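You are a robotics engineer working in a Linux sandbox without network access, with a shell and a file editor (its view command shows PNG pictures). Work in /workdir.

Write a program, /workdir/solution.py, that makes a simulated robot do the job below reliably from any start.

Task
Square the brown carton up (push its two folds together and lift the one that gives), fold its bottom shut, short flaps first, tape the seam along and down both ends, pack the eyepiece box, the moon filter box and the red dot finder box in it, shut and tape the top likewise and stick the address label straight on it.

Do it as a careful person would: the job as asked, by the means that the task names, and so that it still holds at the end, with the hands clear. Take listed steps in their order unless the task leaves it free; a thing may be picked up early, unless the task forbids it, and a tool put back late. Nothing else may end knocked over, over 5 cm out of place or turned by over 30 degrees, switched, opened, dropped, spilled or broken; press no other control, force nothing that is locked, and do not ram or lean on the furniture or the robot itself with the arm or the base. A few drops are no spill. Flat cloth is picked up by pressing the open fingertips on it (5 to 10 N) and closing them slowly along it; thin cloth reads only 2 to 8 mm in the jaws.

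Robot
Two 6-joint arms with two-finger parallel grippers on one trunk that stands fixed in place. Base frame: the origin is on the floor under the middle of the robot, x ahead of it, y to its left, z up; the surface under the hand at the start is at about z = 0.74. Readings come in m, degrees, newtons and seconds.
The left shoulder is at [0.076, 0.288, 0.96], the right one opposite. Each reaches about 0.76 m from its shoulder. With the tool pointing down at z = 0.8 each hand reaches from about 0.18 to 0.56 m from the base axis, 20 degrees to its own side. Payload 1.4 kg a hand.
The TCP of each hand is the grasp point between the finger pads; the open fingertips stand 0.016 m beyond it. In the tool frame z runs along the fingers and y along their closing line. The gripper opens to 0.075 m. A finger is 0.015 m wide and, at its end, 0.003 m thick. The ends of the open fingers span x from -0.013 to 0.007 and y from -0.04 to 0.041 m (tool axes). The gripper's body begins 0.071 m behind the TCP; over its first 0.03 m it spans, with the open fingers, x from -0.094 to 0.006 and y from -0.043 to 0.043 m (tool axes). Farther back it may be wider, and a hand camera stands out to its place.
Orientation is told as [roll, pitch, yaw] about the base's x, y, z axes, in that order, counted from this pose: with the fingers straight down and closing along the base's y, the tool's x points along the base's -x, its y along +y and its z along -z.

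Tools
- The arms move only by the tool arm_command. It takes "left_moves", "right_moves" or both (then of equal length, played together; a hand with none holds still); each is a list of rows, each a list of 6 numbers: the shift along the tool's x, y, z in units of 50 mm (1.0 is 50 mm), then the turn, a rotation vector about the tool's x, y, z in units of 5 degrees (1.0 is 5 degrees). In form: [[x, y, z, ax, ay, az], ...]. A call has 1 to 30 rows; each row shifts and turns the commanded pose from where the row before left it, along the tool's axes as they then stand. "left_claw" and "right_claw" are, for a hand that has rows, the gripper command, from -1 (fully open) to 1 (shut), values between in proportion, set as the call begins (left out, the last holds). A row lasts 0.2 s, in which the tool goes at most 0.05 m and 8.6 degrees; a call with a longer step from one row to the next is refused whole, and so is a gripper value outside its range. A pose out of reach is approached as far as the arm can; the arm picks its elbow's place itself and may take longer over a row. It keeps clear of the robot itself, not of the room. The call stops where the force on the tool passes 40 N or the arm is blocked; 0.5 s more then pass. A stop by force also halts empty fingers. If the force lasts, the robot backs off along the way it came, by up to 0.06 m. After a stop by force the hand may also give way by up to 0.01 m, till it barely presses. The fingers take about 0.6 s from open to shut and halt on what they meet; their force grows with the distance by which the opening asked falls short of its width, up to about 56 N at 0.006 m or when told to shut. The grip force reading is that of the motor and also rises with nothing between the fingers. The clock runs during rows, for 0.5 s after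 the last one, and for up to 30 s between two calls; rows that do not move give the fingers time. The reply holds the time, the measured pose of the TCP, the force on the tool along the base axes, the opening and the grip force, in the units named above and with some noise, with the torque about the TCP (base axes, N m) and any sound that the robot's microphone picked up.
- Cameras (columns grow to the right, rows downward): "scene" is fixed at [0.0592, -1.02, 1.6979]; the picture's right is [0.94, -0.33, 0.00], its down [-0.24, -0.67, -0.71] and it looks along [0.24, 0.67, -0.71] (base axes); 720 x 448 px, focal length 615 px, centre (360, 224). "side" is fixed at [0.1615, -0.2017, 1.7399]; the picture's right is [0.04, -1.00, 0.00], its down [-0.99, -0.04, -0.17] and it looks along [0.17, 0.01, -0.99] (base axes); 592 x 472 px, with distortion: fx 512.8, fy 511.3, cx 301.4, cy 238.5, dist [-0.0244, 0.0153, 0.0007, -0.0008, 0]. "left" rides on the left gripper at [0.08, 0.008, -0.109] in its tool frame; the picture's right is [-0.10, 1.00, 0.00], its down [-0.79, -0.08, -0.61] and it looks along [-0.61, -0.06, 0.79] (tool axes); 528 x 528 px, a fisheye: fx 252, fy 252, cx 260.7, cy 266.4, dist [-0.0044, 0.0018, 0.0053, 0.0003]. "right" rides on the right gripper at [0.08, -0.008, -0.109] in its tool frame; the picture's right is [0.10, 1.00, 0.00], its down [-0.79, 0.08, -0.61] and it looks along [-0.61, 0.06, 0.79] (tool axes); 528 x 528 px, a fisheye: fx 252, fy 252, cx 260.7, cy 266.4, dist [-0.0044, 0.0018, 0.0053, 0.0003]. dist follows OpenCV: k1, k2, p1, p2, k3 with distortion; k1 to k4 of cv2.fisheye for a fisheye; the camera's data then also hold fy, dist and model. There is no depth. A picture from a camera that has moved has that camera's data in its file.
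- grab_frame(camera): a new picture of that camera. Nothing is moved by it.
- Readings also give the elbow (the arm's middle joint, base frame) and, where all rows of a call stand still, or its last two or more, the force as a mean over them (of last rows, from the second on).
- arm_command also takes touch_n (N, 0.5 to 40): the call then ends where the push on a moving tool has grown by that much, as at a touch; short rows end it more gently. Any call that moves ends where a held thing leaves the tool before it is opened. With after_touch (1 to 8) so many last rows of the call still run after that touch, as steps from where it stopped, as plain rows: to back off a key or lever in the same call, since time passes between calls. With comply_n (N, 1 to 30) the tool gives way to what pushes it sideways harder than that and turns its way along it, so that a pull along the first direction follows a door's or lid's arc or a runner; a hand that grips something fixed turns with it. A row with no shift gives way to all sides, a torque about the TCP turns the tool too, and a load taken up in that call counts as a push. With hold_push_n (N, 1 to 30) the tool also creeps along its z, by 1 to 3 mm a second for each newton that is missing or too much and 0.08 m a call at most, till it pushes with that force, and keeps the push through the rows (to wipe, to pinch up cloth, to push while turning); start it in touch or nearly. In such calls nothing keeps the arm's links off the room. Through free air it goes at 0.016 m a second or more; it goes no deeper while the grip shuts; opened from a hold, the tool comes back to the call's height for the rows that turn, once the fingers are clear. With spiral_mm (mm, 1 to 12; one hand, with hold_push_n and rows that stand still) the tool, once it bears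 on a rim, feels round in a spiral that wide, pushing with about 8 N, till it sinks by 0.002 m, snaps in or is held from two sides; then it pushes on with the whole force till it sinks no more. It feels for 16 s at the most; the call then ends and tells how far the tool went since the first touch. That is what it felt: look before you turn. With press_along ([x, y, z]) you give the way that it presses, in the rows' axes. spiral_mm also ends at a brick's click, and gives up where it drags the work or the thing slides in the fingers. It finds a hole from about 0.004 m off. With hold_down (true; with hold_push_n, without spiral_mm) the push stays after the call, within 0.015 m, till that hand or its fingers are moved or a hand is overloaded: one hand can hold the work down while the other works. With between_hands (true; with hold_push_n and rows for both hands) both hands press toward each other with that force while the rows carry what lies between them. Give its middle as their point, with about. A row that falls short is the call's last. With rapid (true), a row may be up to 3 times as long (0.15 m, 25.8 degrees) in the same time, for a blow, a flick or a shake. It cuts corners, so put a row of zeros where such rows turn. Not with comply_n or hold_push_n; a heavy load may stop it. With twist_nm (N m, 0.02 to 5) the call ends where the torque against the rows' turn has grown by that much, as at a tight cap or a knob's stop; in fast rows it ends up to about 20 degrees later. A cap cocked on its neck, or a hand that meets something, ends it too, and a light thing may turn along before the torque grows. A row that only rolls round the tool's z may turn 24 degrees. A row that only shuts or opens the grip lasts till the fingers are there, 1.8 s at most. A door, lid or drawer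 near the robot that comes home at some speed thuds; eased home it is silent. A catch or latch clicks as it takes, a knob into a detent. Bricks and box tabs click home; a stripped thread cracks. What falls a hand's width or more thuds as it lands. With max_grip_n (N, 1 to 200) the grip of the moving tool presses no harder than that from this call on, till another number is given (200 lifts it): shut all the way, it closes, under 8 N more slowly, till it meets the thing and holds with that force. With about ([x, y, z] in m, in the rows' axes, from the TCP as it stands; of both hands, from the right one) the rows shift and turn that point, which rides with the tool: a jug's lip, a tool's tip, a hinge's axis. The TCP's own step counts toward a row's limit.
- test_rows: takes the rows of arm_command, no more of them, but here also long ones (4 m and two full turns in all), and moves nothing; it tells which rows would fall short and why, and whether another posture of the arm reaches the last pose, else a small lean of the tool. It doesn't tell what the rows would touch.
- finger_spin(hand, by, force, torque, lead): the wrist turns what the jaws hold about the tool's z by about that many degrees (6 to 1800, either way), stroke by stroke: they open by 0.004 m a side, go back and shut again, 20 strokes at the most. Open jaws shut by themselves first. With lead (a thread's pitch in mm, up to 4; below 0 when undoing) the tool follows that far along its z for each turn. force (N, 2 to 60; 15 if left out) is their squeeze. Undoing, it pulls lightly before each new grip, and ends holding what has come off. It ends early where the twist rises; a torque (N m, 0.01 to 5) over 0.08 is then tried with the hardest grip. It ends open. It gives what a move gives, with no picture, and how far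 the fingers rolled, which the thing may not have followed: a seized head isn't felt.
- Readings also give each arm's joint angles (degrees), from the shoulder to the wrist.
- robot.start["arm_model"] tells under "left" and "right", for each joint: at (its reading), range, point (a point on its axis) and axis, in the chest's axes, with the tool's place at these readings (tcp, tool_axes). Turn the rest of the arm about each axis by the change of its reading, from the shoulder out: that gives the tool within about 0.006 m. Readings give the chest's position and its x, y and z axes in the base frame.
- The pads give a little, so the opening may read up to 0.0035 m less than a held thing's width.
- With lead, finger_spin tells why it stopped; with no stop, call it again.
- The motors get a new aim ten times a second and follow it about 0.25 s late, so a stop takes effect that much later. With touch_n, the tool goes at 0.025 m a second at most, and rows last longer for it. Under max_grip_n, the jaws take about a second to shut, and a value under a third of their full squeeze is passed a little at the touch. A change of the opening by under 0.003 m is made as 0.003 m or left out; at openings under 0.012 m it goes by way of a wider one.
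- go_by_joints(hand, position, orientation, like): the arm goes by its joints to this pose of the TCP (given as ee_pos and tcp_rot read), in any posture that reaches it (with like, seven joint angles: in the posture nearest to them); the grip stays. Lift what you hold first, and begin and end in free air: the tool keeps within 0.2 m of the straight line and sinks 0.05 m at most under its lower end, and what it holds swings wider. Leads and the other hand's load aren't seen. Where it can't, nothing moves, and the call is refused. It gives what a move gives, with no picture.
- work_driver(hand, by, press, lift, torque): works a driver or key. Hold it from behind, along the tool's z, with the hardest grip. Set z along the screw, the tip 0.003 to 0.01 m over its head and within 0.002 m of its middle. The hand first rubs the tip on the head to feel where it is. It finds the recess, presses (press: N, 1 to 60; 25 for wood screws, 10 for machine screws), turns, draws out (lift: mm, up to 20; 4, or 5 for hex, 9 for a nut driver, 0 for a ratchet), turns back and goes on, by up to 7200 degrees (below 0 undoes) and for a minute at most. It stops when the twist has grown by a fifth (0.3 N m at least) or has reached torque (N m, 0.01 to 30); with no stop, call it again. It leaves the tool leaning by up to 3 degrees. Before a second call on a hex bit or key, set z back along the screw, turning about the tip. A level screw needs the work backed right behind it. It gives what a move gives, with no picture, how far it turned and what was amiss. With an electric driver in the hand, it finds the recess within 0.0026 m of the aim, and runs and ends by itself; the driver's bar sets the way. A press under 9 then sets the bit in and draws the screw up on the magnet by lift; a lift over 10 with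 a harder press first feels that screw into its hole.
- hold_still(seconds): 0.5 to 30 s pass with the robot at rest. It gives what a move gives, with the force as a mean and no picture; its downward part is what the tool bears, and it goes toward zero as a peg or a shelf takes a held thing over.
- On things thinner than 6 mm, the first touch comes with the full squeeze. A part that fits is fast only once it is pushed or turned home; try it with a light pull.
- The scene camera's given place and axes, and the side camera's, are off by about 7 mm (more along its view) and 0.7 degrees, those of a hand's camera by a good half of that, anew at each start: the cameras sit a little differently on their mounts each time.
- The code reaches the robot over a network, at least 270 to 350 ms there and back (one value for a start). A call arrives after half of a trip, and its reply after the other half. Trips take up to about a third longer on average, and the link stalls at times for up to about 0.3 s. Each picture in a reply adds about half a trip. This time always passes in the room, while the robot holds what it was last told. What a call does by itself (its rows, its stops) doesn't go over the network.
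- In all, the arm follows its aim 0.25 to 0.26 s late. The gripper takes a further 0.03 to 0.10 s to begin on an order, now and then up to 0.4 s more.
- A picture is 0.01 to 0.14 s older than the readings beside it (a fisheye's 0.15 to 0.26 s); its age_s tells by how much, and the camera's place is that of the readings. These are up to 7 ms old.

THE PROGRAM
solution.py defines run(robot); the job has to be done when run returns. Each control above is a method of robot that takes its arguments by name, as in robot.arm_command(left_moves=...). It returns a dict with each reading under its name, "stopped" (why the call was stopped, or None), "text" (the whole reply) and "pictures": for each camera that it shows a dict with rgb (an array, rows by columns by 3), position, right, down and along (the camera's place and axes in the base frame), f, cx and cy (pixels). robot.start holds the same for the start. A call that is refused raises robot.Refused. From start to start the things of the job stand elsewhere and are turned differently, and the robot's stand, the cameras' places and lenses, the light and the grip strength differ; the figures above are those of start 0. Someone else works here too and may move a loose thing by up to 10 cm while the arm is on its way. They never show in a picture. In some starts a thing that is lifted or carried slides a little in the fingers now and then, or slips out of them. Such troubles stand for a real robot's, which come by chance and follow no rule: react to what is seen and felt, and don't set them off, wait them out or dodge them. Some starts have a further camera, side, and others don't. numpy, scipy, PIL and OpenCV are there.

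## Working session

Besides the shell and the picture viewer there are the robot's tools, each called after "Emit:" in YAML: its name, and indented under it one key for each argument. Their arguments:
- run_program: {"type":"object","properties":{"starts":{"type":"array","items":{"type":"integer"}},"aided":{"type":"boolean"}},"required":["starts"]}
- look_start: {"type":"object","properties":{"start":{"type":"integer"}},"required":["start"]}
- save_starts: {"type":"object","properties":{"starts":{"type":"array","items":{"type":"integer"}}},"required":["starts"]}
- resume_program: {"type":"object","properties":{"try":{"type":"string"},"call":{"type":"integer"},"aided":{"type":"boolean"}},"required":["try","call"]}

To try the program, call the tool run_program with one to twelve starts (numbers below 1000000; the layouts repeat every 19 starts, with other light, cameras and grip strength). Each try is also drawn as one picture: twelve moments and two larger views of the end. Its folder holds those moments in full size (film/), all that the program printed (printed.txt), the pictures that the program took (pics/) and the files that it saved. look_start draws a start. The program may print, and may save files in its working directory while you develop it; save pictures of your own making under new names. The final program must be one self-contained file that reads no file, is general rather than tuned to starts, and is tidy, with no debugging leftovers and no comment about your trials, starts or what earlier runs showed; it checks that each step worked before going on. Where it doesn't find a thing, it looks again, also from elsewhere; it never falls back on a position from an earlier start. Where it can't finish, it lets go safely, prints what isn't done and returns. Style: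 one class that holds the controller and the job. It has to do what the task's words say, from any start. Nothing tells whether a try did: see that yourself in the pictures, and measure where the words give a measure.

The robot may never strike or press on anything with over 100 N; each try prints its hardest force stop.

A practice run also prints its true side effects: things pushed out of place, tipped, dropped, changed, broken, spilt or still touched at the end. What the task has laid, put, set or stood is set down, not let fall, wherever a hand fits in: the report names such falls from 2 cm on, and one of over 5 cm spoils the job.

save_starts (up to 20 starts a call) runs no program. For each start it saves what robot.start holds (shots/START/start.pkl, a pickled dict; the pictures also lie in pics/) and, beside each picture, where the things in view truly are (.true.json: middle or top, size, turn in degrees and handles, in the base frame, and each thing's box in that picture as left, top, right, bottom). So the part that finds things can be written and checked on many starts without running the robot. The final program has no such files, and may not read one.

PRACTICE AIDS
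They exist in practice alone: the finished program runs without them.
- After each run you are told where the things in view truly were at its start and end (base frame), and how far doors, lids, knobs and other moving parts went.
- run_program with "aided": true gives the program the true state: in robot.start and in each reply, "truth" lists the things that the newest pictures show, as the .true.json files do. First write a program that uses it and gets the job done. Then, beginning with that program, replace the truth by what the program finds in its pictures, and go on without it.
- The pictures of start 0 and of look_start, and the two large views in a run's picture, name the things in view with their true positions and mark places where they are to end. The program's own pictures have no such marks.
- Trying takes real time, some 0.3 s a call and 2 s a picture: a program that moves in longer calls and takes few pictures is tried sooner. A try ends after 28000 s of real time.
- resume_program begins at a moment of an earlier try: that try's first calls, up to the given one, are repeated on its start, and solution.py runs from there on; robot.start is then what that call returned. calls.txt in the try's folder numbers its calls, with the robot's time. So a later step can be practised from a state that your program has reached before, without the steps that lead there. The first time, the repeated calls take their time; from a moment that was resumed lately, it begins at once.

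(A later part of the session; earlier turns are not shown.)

```bash
cd /workdir; ls; ls dev tools runs
```

```text
dev
pics
runs
shots
solution.py
start0
tools
v
dev:
__pycache__
core.py
dry.py
flipsearch.py
geo.py
holdsearch.py
hs2.py
pick.py
resume.txt
steps.py
tapesearch.py
world.py

runs:
002_start4
003_start4
004_start5
005_start5
006_start2
007_start2
008_start2
009_start2
010_start18
011_start18
012_start4
013_start4
014_start4
015_start4
016_start4
017_start4
018_start4
019_start4
020_start4
021_start4
022_start4
023_start4
024_start4
025_start4
026_start4
027_start4
028_start4
029_start4
030_start4
031_start4
032_start4
033_start4
034_start4
035_start4
036_start4
037_start4
038_start4
039_start4
040_start4
041_start4
042_start4
043_start4
044_start4
045_start4
046_start4
047_start4

tools:
crop.py
layouts.py
mont.py
p.sh
tips.py
up.py
```

```bash
cd /workdir; cat dev/geo.py dev/world.py dev/core.py
```

```text
import numpy as np, cv2
from scipy.spatial.transform import Rotation as Rot
R0=np.diag([-1.,1.,-1.])
def V(*a): return np.array(a,float)
def unit(v): v=np.asarray(v,float); return v/np.linalg.norm(v)
def rot(axis,deg): return Rot.from_rotvec(unit(axis)*np.radians(deg)).as_matrix()
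X,Y,Z=np.eye(3)
def rpy2R(r): return Rot.from_euler('xyz',r,degrees=True).as_matrix()@R0
def R2rpy(R): return Rot.from_matrix(R@R0).as_euler('xyz',degrees=True)
def frame(z,y=None,x=None):
    z=unit(z)
    if y is not None:
        y=unit(y-np.dot(y,z)*z); x=np.cross(y,z)
    else:
        x=unit(x-np.dot(x,z)*z); y=np.cross(z,x)
    return np.column_stack([x,y,z])
def rv(R): return Rot.from_matrix(R).as_rotvec()
def ang(Ra,Rb): return np.degrees(np.linalg.norm(rv(Ra.T@Rb)))
LIM=np.array([[-148,173],[-88,118],[2,175],[-88,88],[2,178],[-118,118]],float)
def ik(side,p,R,detail=False):
    """analytic joints (deg) or None"""
    s=1 if side=='left' else -1
    w=p-0.1663*R[:,2]-0.0440*R[:,0]
    d=w-V(0.06,0.3*s,0.96)
    az=np.arctan2(d[1],d[0]); er=V(np.cos(az),np.sin(az),0); et=V(-np.sin(az),np.cos(az),0)
    z=R[:,2]
    pitch=np.arctan2(z@er,z[2])%(2*np.pi)
    if pitch>np.radians(300): pitch-=2*np.pi
    u=er*np.sin(pitch)+Z*np.cos(pitch)
    side_=np.arcsin(np.clip(z@et,-1,1))
    j4=V(d@er-0.02-0.074*np.sin(pitch), d[2]-0.074*np.cos(pitch))
    a,b=0.264,0.2522; D=np.linalg.norm(j4)
    c=(D*D-a*a-b*b)/(2*a*b)
    if abs(c)>1: return None
    e=np.arccos(c)
    q2=np.arctan2(j4[0],j4[1])-np.arctan2(b*np.sin(e),a+b*np.cos(e))
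    q3=e+np.radians(13.75); q4=pitch-q2-q3
    x0=-np.cross(et,u)*-1   # tool x at zero roll
    y0=np.cross(z,x0)
    roll=np.arctan2(R[:,0]@y0,R[:,0]@x0)
    q=np.degrees([-s*az,q2,q3,q4,np.pi/2+s*side_,-s*roll])
    if detail:
        sh=V(0.06,0.3*s,0.96)+0.02*er
        return q,dict(sh=sh,el=sh+a*(er*np.sin(q2)+Z*np.cos(q2)),j4=w-0.074*u,w=w)
    return q
def margin(side,p,R):
    q=ik(side,p,R)
    if q is None: return -99
    return float(np.min(np.minimum(q-LIM[:,0],LIM[:,1]-q)))
def fk(model,q7):
    p=np.array(model['tcp']);R=np.array(model['tool_axes']).T
    u,_,vt=np.linalg.svd(R);R=u@vt
    for i in range(6,-1,-1):
        a=np.array(model['axis'][i])
        if not a.any(): continue
        M=rot(a,q7[i]-model['at'][i]);c=np.array(model['point'][i]);p=c+M@(p-c);R=M@R
    return p+V(0,0,0.96),R
class Cam:
    def __init__(s,d):
        s.pos=np.array(d['position'],float)
        R=np.column_stack([d['right'],d['down'],d['along']]).astype(float)
        u,_,vt=np.linalg.svd(R); s.R=u@vt
        s.fx=d['f']; s.fy=d.get('fy',d['f']); s.cx=d['cx']; s.cy=d['cy']
        s.model=d.get('model','pin'); s.dist=np.array(d.get('dist',[0]*5),float); s.rgb=d.get('rgb')
    def proj(s,P):
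        c=(np.asarray(P,float)-s.pos)@s.R; k=s.dist
        if s.model=='fisheye':
            r=np.hypot(c[...,0],c[...,1])+1e-12; t=np.arctan2(r,c[...,2]); t2=t*t
            m=t*(1+t2*(k[0]+t2*(k[1]+t2*(k[2]+t2*k[3]))))/r; x=c[...,0]*m; y=c[...,1]*m
        else:
            zz=np.maximum(c[...,2],1e-3); a=c[...,0]/zz; b=c[...,1]/zz; r2=np.minimum(a*a+b*b,2)
            m=1+r2*(k[0]+r2*(k[1]+r2*k[4]))
            x=a*m+2*k[2]*a*b+k[3]*(r2+2*a*a); y=b*m+k[2]*(r2+2*b*b)+2*k[3]*a*b
        return np.stack([x*s.fx+s.cx,y*s.fy+s.cy],-1)
    def ray(s,uv):
        uv=np.asarray(uv,float); x=(uv[...,0]-s.cx)/s.fx; y=(uv[...,1]-s.cy)/s.fy; k=s.dist
        if s.model=='fisheye':
            td=np.hypot(x,y)+1e-12; t=td.copy()
            for _ in range(8):
                t2=t*t; t=td/(1+t2*(k[0]+t2*(k[1]+t2*(k[2]+t2*k[3]))))
            c=np.stack([x/td*np.sin(t),y/td*np.sin(t),np.cos(t)],-1)
        else:
            a,b=x.copy(),y.copy()
            for _ in range(6):
                r2=a*a+b*b; m=1+r2*(k[0]+r2*(k[1]+r2*k[4]))
                a,b=(x-2*k[2]*a*b-k[3]*(r2+2*a*a))/m,(y-k[2]*(r2+2*b*b)-2*k[3]*a*b)/m
            c=np.stack([a,b,np.ones_like(a)],-1); c/=np.linalg.norm(c,axis=-1,keepdims=True)
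        return c@s.R.T
    def hit(s,uv,z):
        d=s.ray(uv); return s.pos+d*((z-s.pos[2])/d[...,2])[...,None]
    def ortho(s,z,x0,x1,y0,y1,res):
        xs=np.arange(x1,x0,-res); ys=np.arange(y1,y0,-res)
        P=np.stack([*np.meshgrid(xs,ys,indexing='ij'),np.full((len(xs),len(ys)),z)],-1)
        uv=s.proj(P).astype(np.float32)
        return cv2.remap(s.rgb,uv[...,0],uv[...,1],cv2.INTER_CUBIC)
def loadcam(path):
    import json
    d=json.load(open(path.replace('.png','.json'))); d['rgb']=cv2.imread(path)[...,::-1].copy(); return Cam(d)
def fkq(side,q,jac=False):
    """analytic FK from six joint angles (deg); jac: 6x6 per radian"""
    s=1 if side=='left' else -1
    q=np.radians(q); az=-s*q[0]; er=V(np.cos(az),np.sin(az),0); et=V(-np.sin(az),np.cos(az),0)
    dirn=lambda a: er*np.sin(a)+Z*np.cos(a)
    b=V(0.06,0.3*s,0.96); sh=b+0.02*er; el=sh+0.264*dirn(q[1]); j4=el+0.2522*dirn(q[1]+q[2]-np.radians(13.75))
    u=dirn(q[1]+q[2]+q[3]); w=j4+0.074*u; sd=s*(q[4]-np.pi/2); z=u*np.cos(sd)+et*np.sin(sd)
    x0=np.cross(et,u); y0=np.cross(z,x0); r=-s*q[5]; x=x0*np.cos(r)+y0*np.sin(r)
    R=np.column_stack([x,np.cross(z,x),z]); p=w+0.1663*z+0.044*x
    if not jac: return p,R
    ax=[-s*Z,et,et,et,s*np.cross(u,et),-s*z]; pt=[b,sh,el,j4,w,w]
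    return p,R,np.array([np.r_[np.cross(a,p-c),a] for a,c in zip(ax,pt)]).T
def readlog(run):
    import pickle,glob
    f=open(glob.glob(f'/workdir/runs/{run:03d}_*')[0]+'/log.pkl','rb'); o=[]
    while True:
        try: o.append(pickle.load(f))
        except EOFError: return o
KP=V(80,80,80,10,10,10)
def loaded(h,p,R,F,at=None,M=None):
    """pose to command so that the tool stands at (p,R) while it pushes with F at the point at"""
    q=ik(h,p,R)
    if q is None: raise RuntimeError(f'no ik {h} {p} {R2rpy(R)}')
    J=fkq(h,q,True)[2]; F=np.asarray(F,float); m=np.zeros(3) if at is None else np.cross(at-p,F)
    if M is not None: m=m+M
    return fkq(h,q+np.degrees(J.T@np.r_[F,m]/KP))
from geo import *
def _line(a,b,r0,r1,n): return np.c_[np.linspace(a,b,n),np.linspace(r0,r1,n)]
def _finger():
    o=[]
    for t in np.linspace(0,1,9):
        z=0.0145-t*0.0725; th=0.003+0.023*t; x0=-0.010-0.083*t**1.25; r=th/2
        for x in np.linspace(0.007-r,x0+min(r,0.006),max(2,int(np.ceil((0.007-x0)/max(0.008,r))))): o.append([x,r,z,r if x>-0.05 else min(r,0.009)])
    return np.array(o)
FING=_finger()
BODY=np.vstack([[[x,y,-0.074,0.014] for x in np.linspace(-0.008,-0.081,5) for y in np.linspace(-0.034,0.034,5)],_line(V(-.044,0,-.1),V(-.044,0,-.17),.03,.03,5)])
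CAMB=np.vstack([_line(V(-.01,0,-.121),V(.07,0,-.12),.008,.008,7),[[.088,0,-.117,.019]]])
def hand(h,p,R,w,arm=True):
    """dict of sphere arrays"""
    f=np.vstack([FING+[0,w/2,0,0],FING*[1,-1,1,1]-[0,w/2,0,0]]); c=CAMB+[0,0.008 if h=='left' else -0.008,0,0]
    T=lambda S:np.c_[p+S[:,:3]@R.T,S[:,3]]
    o={'fing':T(f),'body':T(BODY),'cam':T(c)}
    if arm:
        r=ik(h,p,R,True)
        if r is None: return o
        q,d=r; u=unit(d['w']-d['j4']); er=unit((d['sh']-V(0.06,0.3 if h=='left' else -0.3,0.96))); et=np.cross(Z,er); out=np.cross(u,et)
        fa=unit(d['j4']-d['el']); up=np.cross(fa,et); k=d['el']+0.06*rot(et,13.75)@up
        o['wrist']=np.vstack([_line(d['w']+0.045*out,d['w']+0.072*out,.034,.034,3),_line(d['j4'],d['w']+0.05*out-0.02*u,.036,.034,4)])
        o['fore']=np.vstack([_line(k,d['j4'],.042,.034,10),_line(d['el'],k,.045,.045,2)])
        o['upper']=_line(d['sh'],d['el'],.045,.045,9)
    return o
def box(c,half,R=np.eye(3)): return ('b',np.array(c,float),np.array(half,float),R)
def cyl(c,r,hh,R=np.eye(3)): return ('c',np.array(c,float),V(r,hh),R)
def sd(S,ob):
    kind,c,half,R=ob; l=(S[:,:3]-c)@R
    d=(np.abs(l) if kind=='b' else np.c_[np.hypot(l[:,0],l[:,1]),np.abs(l[:,2])])-half
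    return np.linalg.norm(np.maximum(d,0),axis=1)+np.minimum(d.max(1),0)-S[:,3]
def gun_parts(c,R):
    return {'roll':cyl(c+R@V(.036,.010,0),.052,.027,R),'handle':box(c+R@V(-.088,-.018,0),[.065,.011,.016],R),'roller':cyl(c+R@V(.1415,-.05,0),.012,.027,R),'nose':box(c+R@V(.108,-.028,0),[.03,.016,.027],R@rot(Z,-50))}
def gun_spheres(c,R):
    S=[[.036+.03*np.cos(a),.01+.03*np.sin(a),z,.022] for a in np.arange(0,6.28,.52) for z in(-.008,.008)]+[[x,-.018,0,.016] for x in np.arange(-.14,-.02,.02)]+[[.1415,-.05,z,.012] for z in(-.015,0,.015)]
    S=np.array(S); return np.c_[c+S[:,:3]@R.T,S[:,3]]
ROBOT={'plate':box([.03,0,.8175],[.13,.42,.0275]),'pole':cyl([0,0,1.2],.03,.36),'baseL':cyl([.06,.3,.9],.05,.09),'baseR':cyl([.06,-.3,.9],.05,.09)}
def card(x,y,yaw=0):
    R=rot(Z,yaw); return box(V(x,y,.74)+R@V(.075,0,.125),[.002,.235,.146],R@rot(Y,31))
def truth_obs(T):
    o={}
    for k in('eyepiece box','moon filter box','red dot finder box','goods board','label feeder'):
        if k in T: o[k[:5]]=box(T[k]['centre'],np.array(T[k]['size'])/2,rot(Z,T[k]['yaw']))
    if 'label feeder' not in T and 'address label' in T:
        t=T['address label']; R=rot(Z,t['yaw']); o['label']=box(V(*t['centre'][:2],.777)+R@V(0,.014,0),[.06,.072,.0375],R)
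    if 'red tape gun' in T and T['red tape gun']['centre'][2]<0.772: o.update(gun_parts(np.array(T['red tape gun']['centre']),rot(Z,T['red tape gun']['yaw'])))
    return o
def clear(h,p,R,w,obs,table=True,robot=True):
    H=hand(h,p,R,w); o={}
    for part,S in H.items():
        if table and part!='fing': o[part+'/table']=(S[:,2]-S[:,3]).min()-0.74
        for n,ob in list(obs.items())+(list(ROBOT.items()) if robot and part not in('upper',) else []):
            if part=='fore' and n.startswith('base'): continue
            o[part+'/'+n]=sd(S,ob).min()
    return o
def worst(o,n=2): return ' '.join(f'{k}:{v*1000:.0f}' for k,v in sorted(o.items(),key=lambda x:x[1])[:n])
def between(A,B):
    A=np.vstack(list(A.values())) if isinstance(A,dict) else A; B=np.vstack(list(B.values())) if isinstance(B,dict) else B
    return (np.linalg.norm(A[:,None,:3]-B[None,:,:3],axis=2)-A[:,None,3]-B[None,:,3]).min()
def nat(h,p,tilt=15,spin=0,side=0):
    d=np.array(p)-V(0.06,0.3 if h=='left' else -0.3,0)
    return rot(Z,np.degrees(np.arctan2(d[1],d[0])))@rot(Y,-tilt)@rot(X,side)@rot(Z,spin)@R0
def tcp(tip,R): return (tip-0.016*R[:,2],R)
def carton(c,E,fl=None):
    """boxes of the squared carton; E columns: ex (length), ew (front->back), eh (bottom->top); fl: angles of (bottom short, bottom long, top short, top long)"""
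    fl=fl or (0,0,0,0); o={'walls':box(c,[.1085,.0785,.05],E)}
    for e,(sh,lg) in ((-1,fl[:2]),(1,fl[2:])):
        for sg in(-1,1):
            for n,ax,dist,half,piv,a in(('S',X,.105,.071,.047,sh),('L',Y,.075,.101,.051,lg)):
                a=a[(sg+1)//2] if isinstance(a,(tuple,list)) else a; a=np.radians(a)
                u=e*Z*np.cos(a)-sg*ax*np.sin(a); nn=sg*ax*np.cos(a)+e*Z*np.sin(a)
                o[f'{"bt"[(e+1)//2]}{n}{sg:+d}']=box(c+E@(sg*dist*ax+e*piv*Z+.0375*u+.0017*nn),[half,.0375,.0017],E@np.column_stack([np.cross(u,nn),u,nn]))
    return o
def generic(xe):
    return {'gun':box([xe+.22,-.47,.77],[.17,.09,.03]),'goods':box([xe+.16,.2,.767],[.12,.2,.027]),'feeder':box([xe+.33,.2,.778],[.08,.15,.038]),'card':card(xe+.385,-.15)}
def support(R,w,n):
    """fingertip point (relative to TCP) that leads along n; mean of the two fingers if they tie"""
    P=np.array([[x,y,.016] for x in(-.013,.007) for y in(-w/2-.003,w/2+.003)])@R.T; d=P@n; k=np.exp((d-d.max())/.0007); return k@P/k.sum()
ROLLER=V(.1415,-.05,0)
def gunR(m,tau):
    c,s=np.cos(np.radians(tau)),np.sin(np.radians(tau)); gx=-Z*c-m*s; gy=-m*c+Z*s; return np.column_stack([gx,gy,np.cross(gx,gy)])
def grasp(beta,rev,gx=-.05,gz=-.005): return V(gx,-.018,gz),rot(Y,-beta)@(rot(Z,180)@R0 if rev else R0)
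def toolpose(p,G,g): return p+G@(g[0]-ROLLER),G@g[1]
import sys, os, pickle, json, time
sys.path.insert(0,'/workdir/dev')
from world import *
np.set_printoptions(precision=3,suppress=True,linewidth=160)
L,Rt='left','right'
DOWN=R0.copy()
def down(yaw=0,pitch=0,roll=0): return rpy2R([roll,pitch,yaw])
class Core:
    def __init__(s,robot):
        s.robot=robot; s.n=0; s.T={}; s.dry=type(robot).__name__=='Fake'
        s.take(robot.start)
        s.cmd={h:s.pose(h) for h in (L,Rt)} if 'left_ee_pos' in robot.start else {}
        s.mem={}
        f='/workdir/dev/resume.txt'
        if robot.start.get('time',1)>0.01 and os.path.exists(f):
            tr,n=open(f).read().split(); 
            st=pickle.load(open(f'/workdir/runs/{tr}/state.pkl','rb'))[int(n)]
            s.cmd,s.mem,s.r,s.T=st; s.n=int(n); s.take(robot.start)
        s.states={}; s.start_n=s.n
    def take(s,r):
        if 'left_ee_pos' in r: s.r={k:v for k,v in r.items() if k!='pictures'}
        for t in r.get('truth',[]) or []: s.T[t['name'].replace('brown carton ','')]=t
        s.seen=[t['name'].replace('brown carton ','') for t in r.get('truth',[]) or []]
    def call(s,name,**k):
        r=getattr(s.robot,name)(**k); s.n+=1; s.take(r)
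        if name!='grab_frame':
            with open('log.pkl','ab') as f: pickle.dump((s.n,name,dict(s.cmd),s.r),f)
        return r
    def mark(s,txt=''):
        s.states[s.n]=pickle.loads(pickle.dumps((s.cmd,s.mem,s.r,s.T)))
        pickle.dump(s.states,open('state.pkl','wb'))
        print(f'== mark {s.n} t={s.r["time"]} {txt}')
    def pose(s,h): return np.array(s.r[h+'_ee_pos'],float),rpy2R(s.r[h+'_tcp_rot'])
    def force(s,h): return np.array(s.r.get(h+'_mean force',s.r[h+'_force']))
    def show(s,tag='',hs=(L,Rt),tr=True):
        o=f'[{s.n}] {tag}'
        f=lambda v,k=1:','.join(f'{x*k:.0f}' for x in v)
        for h in hs:
            p,R=s.pose(h); c=s.cmd[h]
            o+=f' |{h[0]} {f(p,1000)} e{f(p-c[0],1000)} r{f(np.degrees(rv(R@c[1].T)))} F{f(s.force(h))} w{s.r[h+"_grip_width"]*1000:.0f}'
        if s.r.get('stopped'): o+=' STOP '+str(s.r['stopped'])[:40]
        print(o+(' '+s.changes() if tr else '')); s.notes()
    def changes(s):
        last=s.__dict__.setdefault('_last',{}); o=[]
        for k in s.seen:
            t=s.T[k]
            if k in('inside','back wall') or 'centre' not in t: continue
            v=(round(t['now']),) if 'now' in t else (*[round(x*1000) for x in t['centre']],round(t.get('yaw',0)),t.get('tilt',0))
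            n='W' if k.endswith('wall') else (k[0]+k.split()[1][0].upper() if 'now' in t else {'brown carton':'C','red tape gun':'G'}.get(k,k[:5]))
            if n not in last and not s.start_n: last[n]=v
            if n not in last or max(abs(a-b) for a,b in zip(v,last[n]))>1: o.append(n+'='+','.join(map(str,v))); last[n]=v
        return ' '.join(o)
    def servo(s,tg,n=2,tol=0.0015,**k):
        for _ in range(n):
            e={h:tg[h][0]-s.pose(h)[0] for h in tg}
            if max(np.linalg.norm(x) for x in e.values())<tol: break
            s.move({h:[(s.cmd[h][0]+np.clip(e[h],-.015,.015),s.cmd[h][1])] for h in tg},**k)
    def notes(s):
        for l in s.r['text'].split('\n'):
            if not l.startswith(('time','left_','right_','chest','left joints allow','right joints allow','stops so far')): print('     >',l[:250])
    def snap(s,cam,name=None):
        r=s.call('grab_frame',camera=cam); d=r['pictures'][cam]; os.makedirs('my',exist_ok=True)
        f=f'my/{s.n:03d}_{cam}'+('_'+name if name else '')
        cv2.imwrite(f+'.png',d['rgb'][...,::-1])
        json.dump({**{k:(v.tolist() if hasattr(v,'tolist') else v) for k,v in d.items() if k!='rgb'},'truth':r.get('truth'),'r':{k:v for k,v in s.r.items() if k not in('text','truth')}},open(f+'.json','w'))
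        return Cam(d)
    def angles(s):
        print('   truth:',{k.replace(' flap','').replace('bottom','B').replace('top','T'):s.T[k]['now'] for k in s.seen if 'now' in s.T[k]}, [(k,s.T[k]['centre'],s.T[k]['yaw'],s.T[k]['tilt']) for k in s.seen if k in('brown carton','red tape gun')])
    def move(s,paths,v=0.15,w=40,claw=None,hold=0,chk=True,**opt):
        """paths: {hand:[(p,R),...]} equal lengths"""
        hs=list(paths); cur={h:s.cmd[h] for h in hs}; seq={h:[] for h in hs}
        for i in range(len(paths[hs[0]])):
            n=1
            for h in hs:
                p,R=paths[h][i]; n=max(n,np.ceil(np.linalg.norm(p-cur[h][0])/(v*.2)-1e-6),np.ceil(ang(cur[h][1],R)/(w*.2)-1e-6))
            for h in hs:
                p,R=paths[h][i]; p0,Ra=cur[h]; d=rv(Ra.T@R)
                for k in range(1,int(n)+1): seq[h].append((p0+(p-p0)*k/n,Ra@Rot.from_rotvec(d*k/n).as_matrix()))
                cur[h]=(np.array(p,float),R)
        for h in hs: seq[h]+= [seq[h][-1]]*hold
        N=len(seq[hs[0]])
        for h in hs:
            m=[margin(h,*x) for x in seq[h]]
            if min(m)<0: i=int(np.argmin(m)); raise RuntimeError(f'unreachable {h} row {i}/{N} {seq[h][i][0]} {R2rpy(seq[h][i][1])} q={ik(h,*seq[h][i])}')
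            obs={**truth_obs(s.T),**s.mem.get('obs',{})}
            for k_ in s.mem.get('ignore',()): obs.pop(k_,None)
            wd=s.r[h+'_grip_width'] if not claw or h not in claw else (1-claw[h])*0.0375
            if chk:
                o={}
                for x in seq[h][::-2]:
                    for k_,v_ in clear(h,*x,wd,obs).items(): o[k_]=min(o.get(k_,9),v_-(0.015 if k_.endswith(('plate','baseL','baseR')) else 0))
                if min(o.values())<0.004: print(f'   !! {s.n} {h} {worst(o)}')
        if chk:
            wds={h:s.r[h+'_grip_width'] for h in (L,Rt)}
            d=min(between(*[hand(h,*(seq[h][i] if h in hs else s.cmd[h]),wds[h]) for h in (L,Rt)]) for i in range(N-1,-1,-3))
            if d<0.01: print(f'   !! {s.n} arms {d*1000:.0f}')
        for a in range(0,N,30):
            k=dict(opt)
            for h in hs:
                rows=[]; p0,Ra=s.cmd[h]
                for p,R in seq[h][a:a+30]:
                    rows.append([float(x) for x in np.r_[Ra.T@(p-p0)/0.05,np.degrees(rv(Ra.T@R))/5]]); p0,Ra=p,R
                k[h+'_moves']=rows; s.cmd[h]=(p0,Ra)
                if claw and h in claw and a==0: k[h+'_claw']=float(claw[h])
            r=s.call('arm_command',**k)
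            if r['stopped']:
                for h in hs: s.cmd[h]=s.pose(h)
                return False
            if 'out of reach' in r['text']:
                s.notes()
                for h in hs: s.cmd[h]=s.pose(h)
                raise RuntimeError('out of reach')
        return True
    def to(s,h,p,R=None,**k):
        if 'claw' in k: k['claw']={h:k['claw']}
        return s.move({h:[(np.array(p,float),s.cmd[h][1] if R is None else R)]},**k)
    def by(s,h,d,**k): return s.to(h,s.cmd[h][0]+np.array(d),**k)
    def grip(s,h,c,hold=3,**k): return s.move({h:[s.cmd[h]]},claw={h:c},hold=hold,**k)
    def jgo(s,h,p,R):
        r=s.call('go_by_joints',hand=h,position=[float(x) for x in p],orientation=[float(x) for x in R2rpy(R)]); s.cmd[h]=(np.array(p,float),R); return r
    def upright(s):
        """centre (x,y) and yaw of the long axis from the truth of the two short walls"""
        a,b=(np.array(s.T[k]['centre']) for k in('left wall','right wall')); u=a-b; u[2]=0; u=unit(u)
        if u[1]<0: u=-u
        return (a+b)/2,u
def side(h,u,t,spin=0,lean=0):
    sg=1 if h=='left' else -1; t=np.radians(t)
    R=frame(-Z*np.cos(t)-sg*u*np.sin(t),x=sg*u*np.cos(t)-Z*np.sin(t))
    return rot(Z,sg*spin)@rot(u,-lean)@R
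def other(h): return L if h==Rt else Rt
SG={L:1,Rt:-1}
```

```bash
cd /workdir; cat dev/steps.py dev/dry.py; cat solution.py
```

```text
from core import *
def gun_pick(s,c,G,g):
    p,R=c+G@g[0],G@g[1]
    s.to(Rt,p+0.09*Z,R,claw=-0.35,w=42); s.to(Rt,p+0.012*Z,v=0.1); s.servo({Rt:(p,R)},n=2,v=0.04); s.grip(Rt,1,hold=3,max_grip_n=200)
def get_gun(s,c,G):
    s.mem['ignore']=('handle','roll','nose','roller')
    g=grasp(0,0,-.085)
    s.to(Rt,V(.38,-.40,.98),down(0,-10)); gun_pick(s,c,G,g)
    s.by(Rt,0.05*Z,v=0.06,hold=2)
    piv=c+G@V(.036,.01,0); G1=rot(Z,50); c=piv+G1@G.T@(c-piv); G=G1
    s.to(Rt,c+G@g[0]+0.05*Z,G@g[1]); s.to(Rt,c+G@g[0]+0.003*Z,v=0.04); s.grip(Rt,-0.35); s.by(Rt,0.09*Z); s.show('staged',(Rt,))
    if not s.dry: t=s.T['red tape gun']; c=V(*t['centre']); G=rot(Z,t['yaw'])
    g=grasp(10,1); s.to(Rt,s.cmd[Rt][0]+0.02*Z,down(-40)); gun_pick(s,c,G,g)
    s.by(Rt,0.12*Z,v=0.06,hold=2)
GG=grasp(10,1)
def gunpose(p,m,tau,F=(0,0,0)):
    G=gunR(m,tau); tp,R=toolpose(p,G,GG); com=p+G@(V(.03,0,0)-ROLLER); W=V(0,0,4.5)
    return loaded(Rt,tp,R,V(*F)+W,M=np.cross(p-tp,F)+np.cross(com-tp,W))
def roller(s):
    tp,R=s.pose(Rt); G=R@GG[1].T; return tp-G@(GG[0]-ROLLER),G
def dirv(psi): return rot(Z,psi)@X
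def psi_of(u): return np.degrees(np.arctan2(u[1],u[0]))
def sq_pose(h,c,psi,gap=0,F=0,half=.1085,ph=-30,t=25,up=0,k=1.):
    nn=-SG[h]*dirv(psi); R=rot(Z,k*(psi-90))@rot(Y,ph)@rot(X,-t*SG[h])@rot(Z,-20*SG[h])@DOWN; at=c-nn*(half+gap)
    return loaded(h,at-support(R,0,nn),R,F*nn+up*Z,at)
def slide(s,c0,p0,c1,p1,z):
    both=lambda seq,**k:s.move({h:[sq_pose(h,*a,k=.45) for a in seq] for h in (L,Rt)},**k)
    c0=V(*c0[:2],z); c1=V(*c1[:2],z)
    both([(c0+.12*Z,p0,.04)],claw={L:1,Rt:1}); both([(c0,p0,.03)]); both([(c0,p0,0,3)],v=.05); s.show('sq')
    both([(c0+(c1-c0)*f,p0+(p1-p0)*f,0,3) for f in np.linspace(0,1,7)[1:]],v=.06,hold=1); s.show('slid')
    both([(c1,p1,.03)],v=.06); both([(c1+.12*Z,p1,.04)])
def tilted(az,t,spin=0):
    d=dirv(az); t=np.radians(t)
    return frame(-Z*np.cos(t)-d*np.sin(t),x=d*np.cos(t)-Z*np.sin(t))@rot(Z,spin)
def held(s): return s.dry or s.r['right_grip_width']>.012
def gun_truth(s):
    s.to(Rt,V(.40,-.42,.95),down(-30,-15),claw=-.35); s.snap(Rt); t=s.T['red tape gun']; print('gun',t['centre'],t['yaw'],t['tilt']); return V(*t['centre']),rot(Z,t['yaw'])
def gun_ready(s,c,G,ready):
    get_gun(s,c,G)
    for k in range(3):
        if held(s): s.by(Rt,.05*Z)
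        if held(s): s.move({Rt:ready},hold=1)
        if held(s): return
        print('LOST'); s.by(Rt,.05*Z); c,G=gun_truth(s); gun_pick(s,c,G,grasp(10,1)); s.by(Rt,0.12*Z,v=0.06,hold=2)
import itertools
def choose(h,fn,obs={},**grid):
    best=None
    for vals in itertools.product(*grid.values()):
        k=dict(zip(grid,vals))
        try: P=fn(**k)
        except RuntimeError: continue
        m=min(margin(h,*x) for x in P)
        if m<3 or (best and m<best[0]): continue
        cl=min(v-(.015 if n.endswith('plate') else 0) for x in P for n,v in clear(h,*x,0,obs).items())
        sc=min(m,cl*1500)
        if not best or sc>best[0]: best=(sc,k,m,cl)
    print('# choose',h,best); return best[1]
# dry.py START  |  dry.py RUN CALL (also arms dev/resume.txt)
import sys, os, glob, json, pickle, runpy
sys.path.insert(0,'/workdir/dev')
from geo import *
class Fake:
    class Refused(Exception): pass
    def __init__(s,a):
        if len(a)==1:
            n=int(a[0]); s.start=pickle.load(open(f'/workdir/shots/{n}/start.pkl','rb')); T={}
            for f in glob.glob(f'/workdir/shots/{n}/pics/*.true.json'):
                for t in json.load(open(f))['things']: T[t['name']]=t
            G={4:(.46,-.439,0),5:(.458,-.504,6),2:(.39,-.428,-6),18:(.394,-.478,1)}.get(n)
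            if G: T['red tape gun']={'name':'red tape gun','centre':[G[0],G[1],.769],'yaw':G[2],'tilt':0}
            s.start['truth']=list(T.values()); s.pics=s.start['pictures']
        else:
            run=os.path.basename(glob.glob(f'/workdir/runs/{int(a[0]):03d}_*')[0]); open('/workdir/dev/resume.txt','w').write(f'{run} {a[1]}'); print('resume',run,a[1])
            st=pickle.load(open(f'/workdir/runs/{run}/state.pkl','rb'))[int(a[1])]; s.start=dict(st[2]); s.start['pictures']={}
            s.pics=pickle.load(open(f'/workdir/shots/{int(run.split("start")[1].split("_")[0])%19}/start.pkl','rb'))['pictures']
        s.r=dict(s.start); s.P={h:(np.array(s.r[h+'_ee_pos']),rpy2R(s.r[h+'_tcp_rot'])) for h in('left','right')}
        if len(a)>1: s.P=dict(st[0])
    def rep(s):
        r=dict(s.r); r['pictures']={}; r['stopped']=None; r['text']=''
        for h,(p,R) in s.P.items(): r[h+'_ee_pos']=list(p); r[h+'_tcp_rot']=list(R2rpy(R))
        return r
    def arm_command(s,**k):
        for h in('left','right'):
            rows=k.get(h+'_moves',[]); assert len(rows)<=30
            for row in rows:
                p,R=s.P[h]; row=np.array(row); assert np.linalg.norm(row[:3])<=1.0001 and np.linalg.norm(row[3:])*5<=8.6 or k.get('rapid'),row
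                s.P[h]=(p+R@row[:3]*.05,R@Rot.from_rotvec(np.radians(row[3:]*5)).as_matrix())
        s.r['time']+=0.85+0.2*max(len(k.get(h+'_moves',[])) for h in s.P)
        return s.rep()
    def go_by_joints(s,hand,position,orientation,like=None): s.P[hand]=(np.array(position),rpy2R(orientation)); s.r['time']+=3; return s.rep()
    def hold_still(s,seconds): s.r['time']+=seconds; return s.rep()
    def grab_frame(s,camera): r=s.rep(); r['pictures']={camera:s.pics[camera]}; return r
os.makedirs('/tmp/dry',exist_ok=True); os.chdir('/tmp/dry')
import io, contextlib
f=Fake(sys.argv[1:]); buf=io.StringIO()
try:
    with contextlib.redirect_stdout(buf): runpy.run_path('/workdir/solution.py')['run'](f)
    print('dry ok, t=',round(f.r['time'],1))
except Exception as e:
    import traceback; print(traceback.format_exception(e)[-1][-300:],[l.split("\n")[0][-40:] for l in traceback.format_exception(e)[:-1] if "workdir" in l][1:])

print('\n'.join(l for l in buf.getvalue().split('\n') if '!!' in l or l.startswith('#'))[:2500])
import sys; sys.path.insert(0,'/workdir/dev')
from steps import *
import world
def run(robot):
    s=Core(robot); s.changes()
    s.to(L,V(.30,.10,1.02),down(-30,-15))
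    c,G=V(.48,-.462,.769),rot(Z,55); g=grasp(10,1); p,R=c+G@g[0],G@g[1]; W=V(0,0,4.5)
    P=lambda z:loaded(Rt,p+z*Z,R,W,at=c+G@V(.03,0,0))
    if held(s):
        s.move({Rt:[P(.15)]}); s.move({Rt:[P(.03)]},v=.1); s.move({Rt:[P(0),(p,R)]},v=.04,hold=1); s.show('down',(Rt,)); s.grip(Rt,-.35); s.by(Rt,.12*Z); s.show('free',(Rt,))
    s.to(Rt,V(.40,-.35,.98),down(0,-20),claw=1); s.mark()
    c,u=s.upright(); psi=psi_of(u); n=np.cross(u,Z); print(c,psi)
    K={h:choose(h,lambda **k:[sq_pose(h,V(*c[:2],z),psi,g,F,t=35,**k) for z,g,F in((.96,.04,0),(.794,.03,0),(.794,0,5),(.915,0,5))],k=(.5,.7,1),ph=(10,0,-10,-20,-30,-40,-50)) for h in SG}
    def both(seq,**k): s.move({h:[sq_pose(h,*a,t=35,**K[h],up=.45 if len(a)>3 else 0) for a in seq] for h in (L,Rt)},**k)
    c=V(*c[:2],.794)+.018*n
    both([(c+.17*Z,psi,.04)],claw={L:1,Rt:1}); both([(c,psi,.03)]); both([(c,psi,0,5)],v=.05); s.show('sq'); s.mark()
    for z in (.81,.83,.85,.87,.89,.915):
        c[2]=z; both([(c,psi,0,5)],v=.05,hold=1); s.show(f'z{z}')
        if z in(.85,.89): s.snap('scene')
    s.snap('scene'); s.mark()
    c[2]=.895; both([(c,psi,0,5)],v=.05,hold=1); s.show('low'); c[2]=.868; both([(c,psi,0,4)],v=.04,hold=1); s.show('down'); both([(c,psi,.03)],v=.06); both([(c+.10*Z,psi,.05)]); s.show('free'); s.snap('scene'); s.mark()
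```

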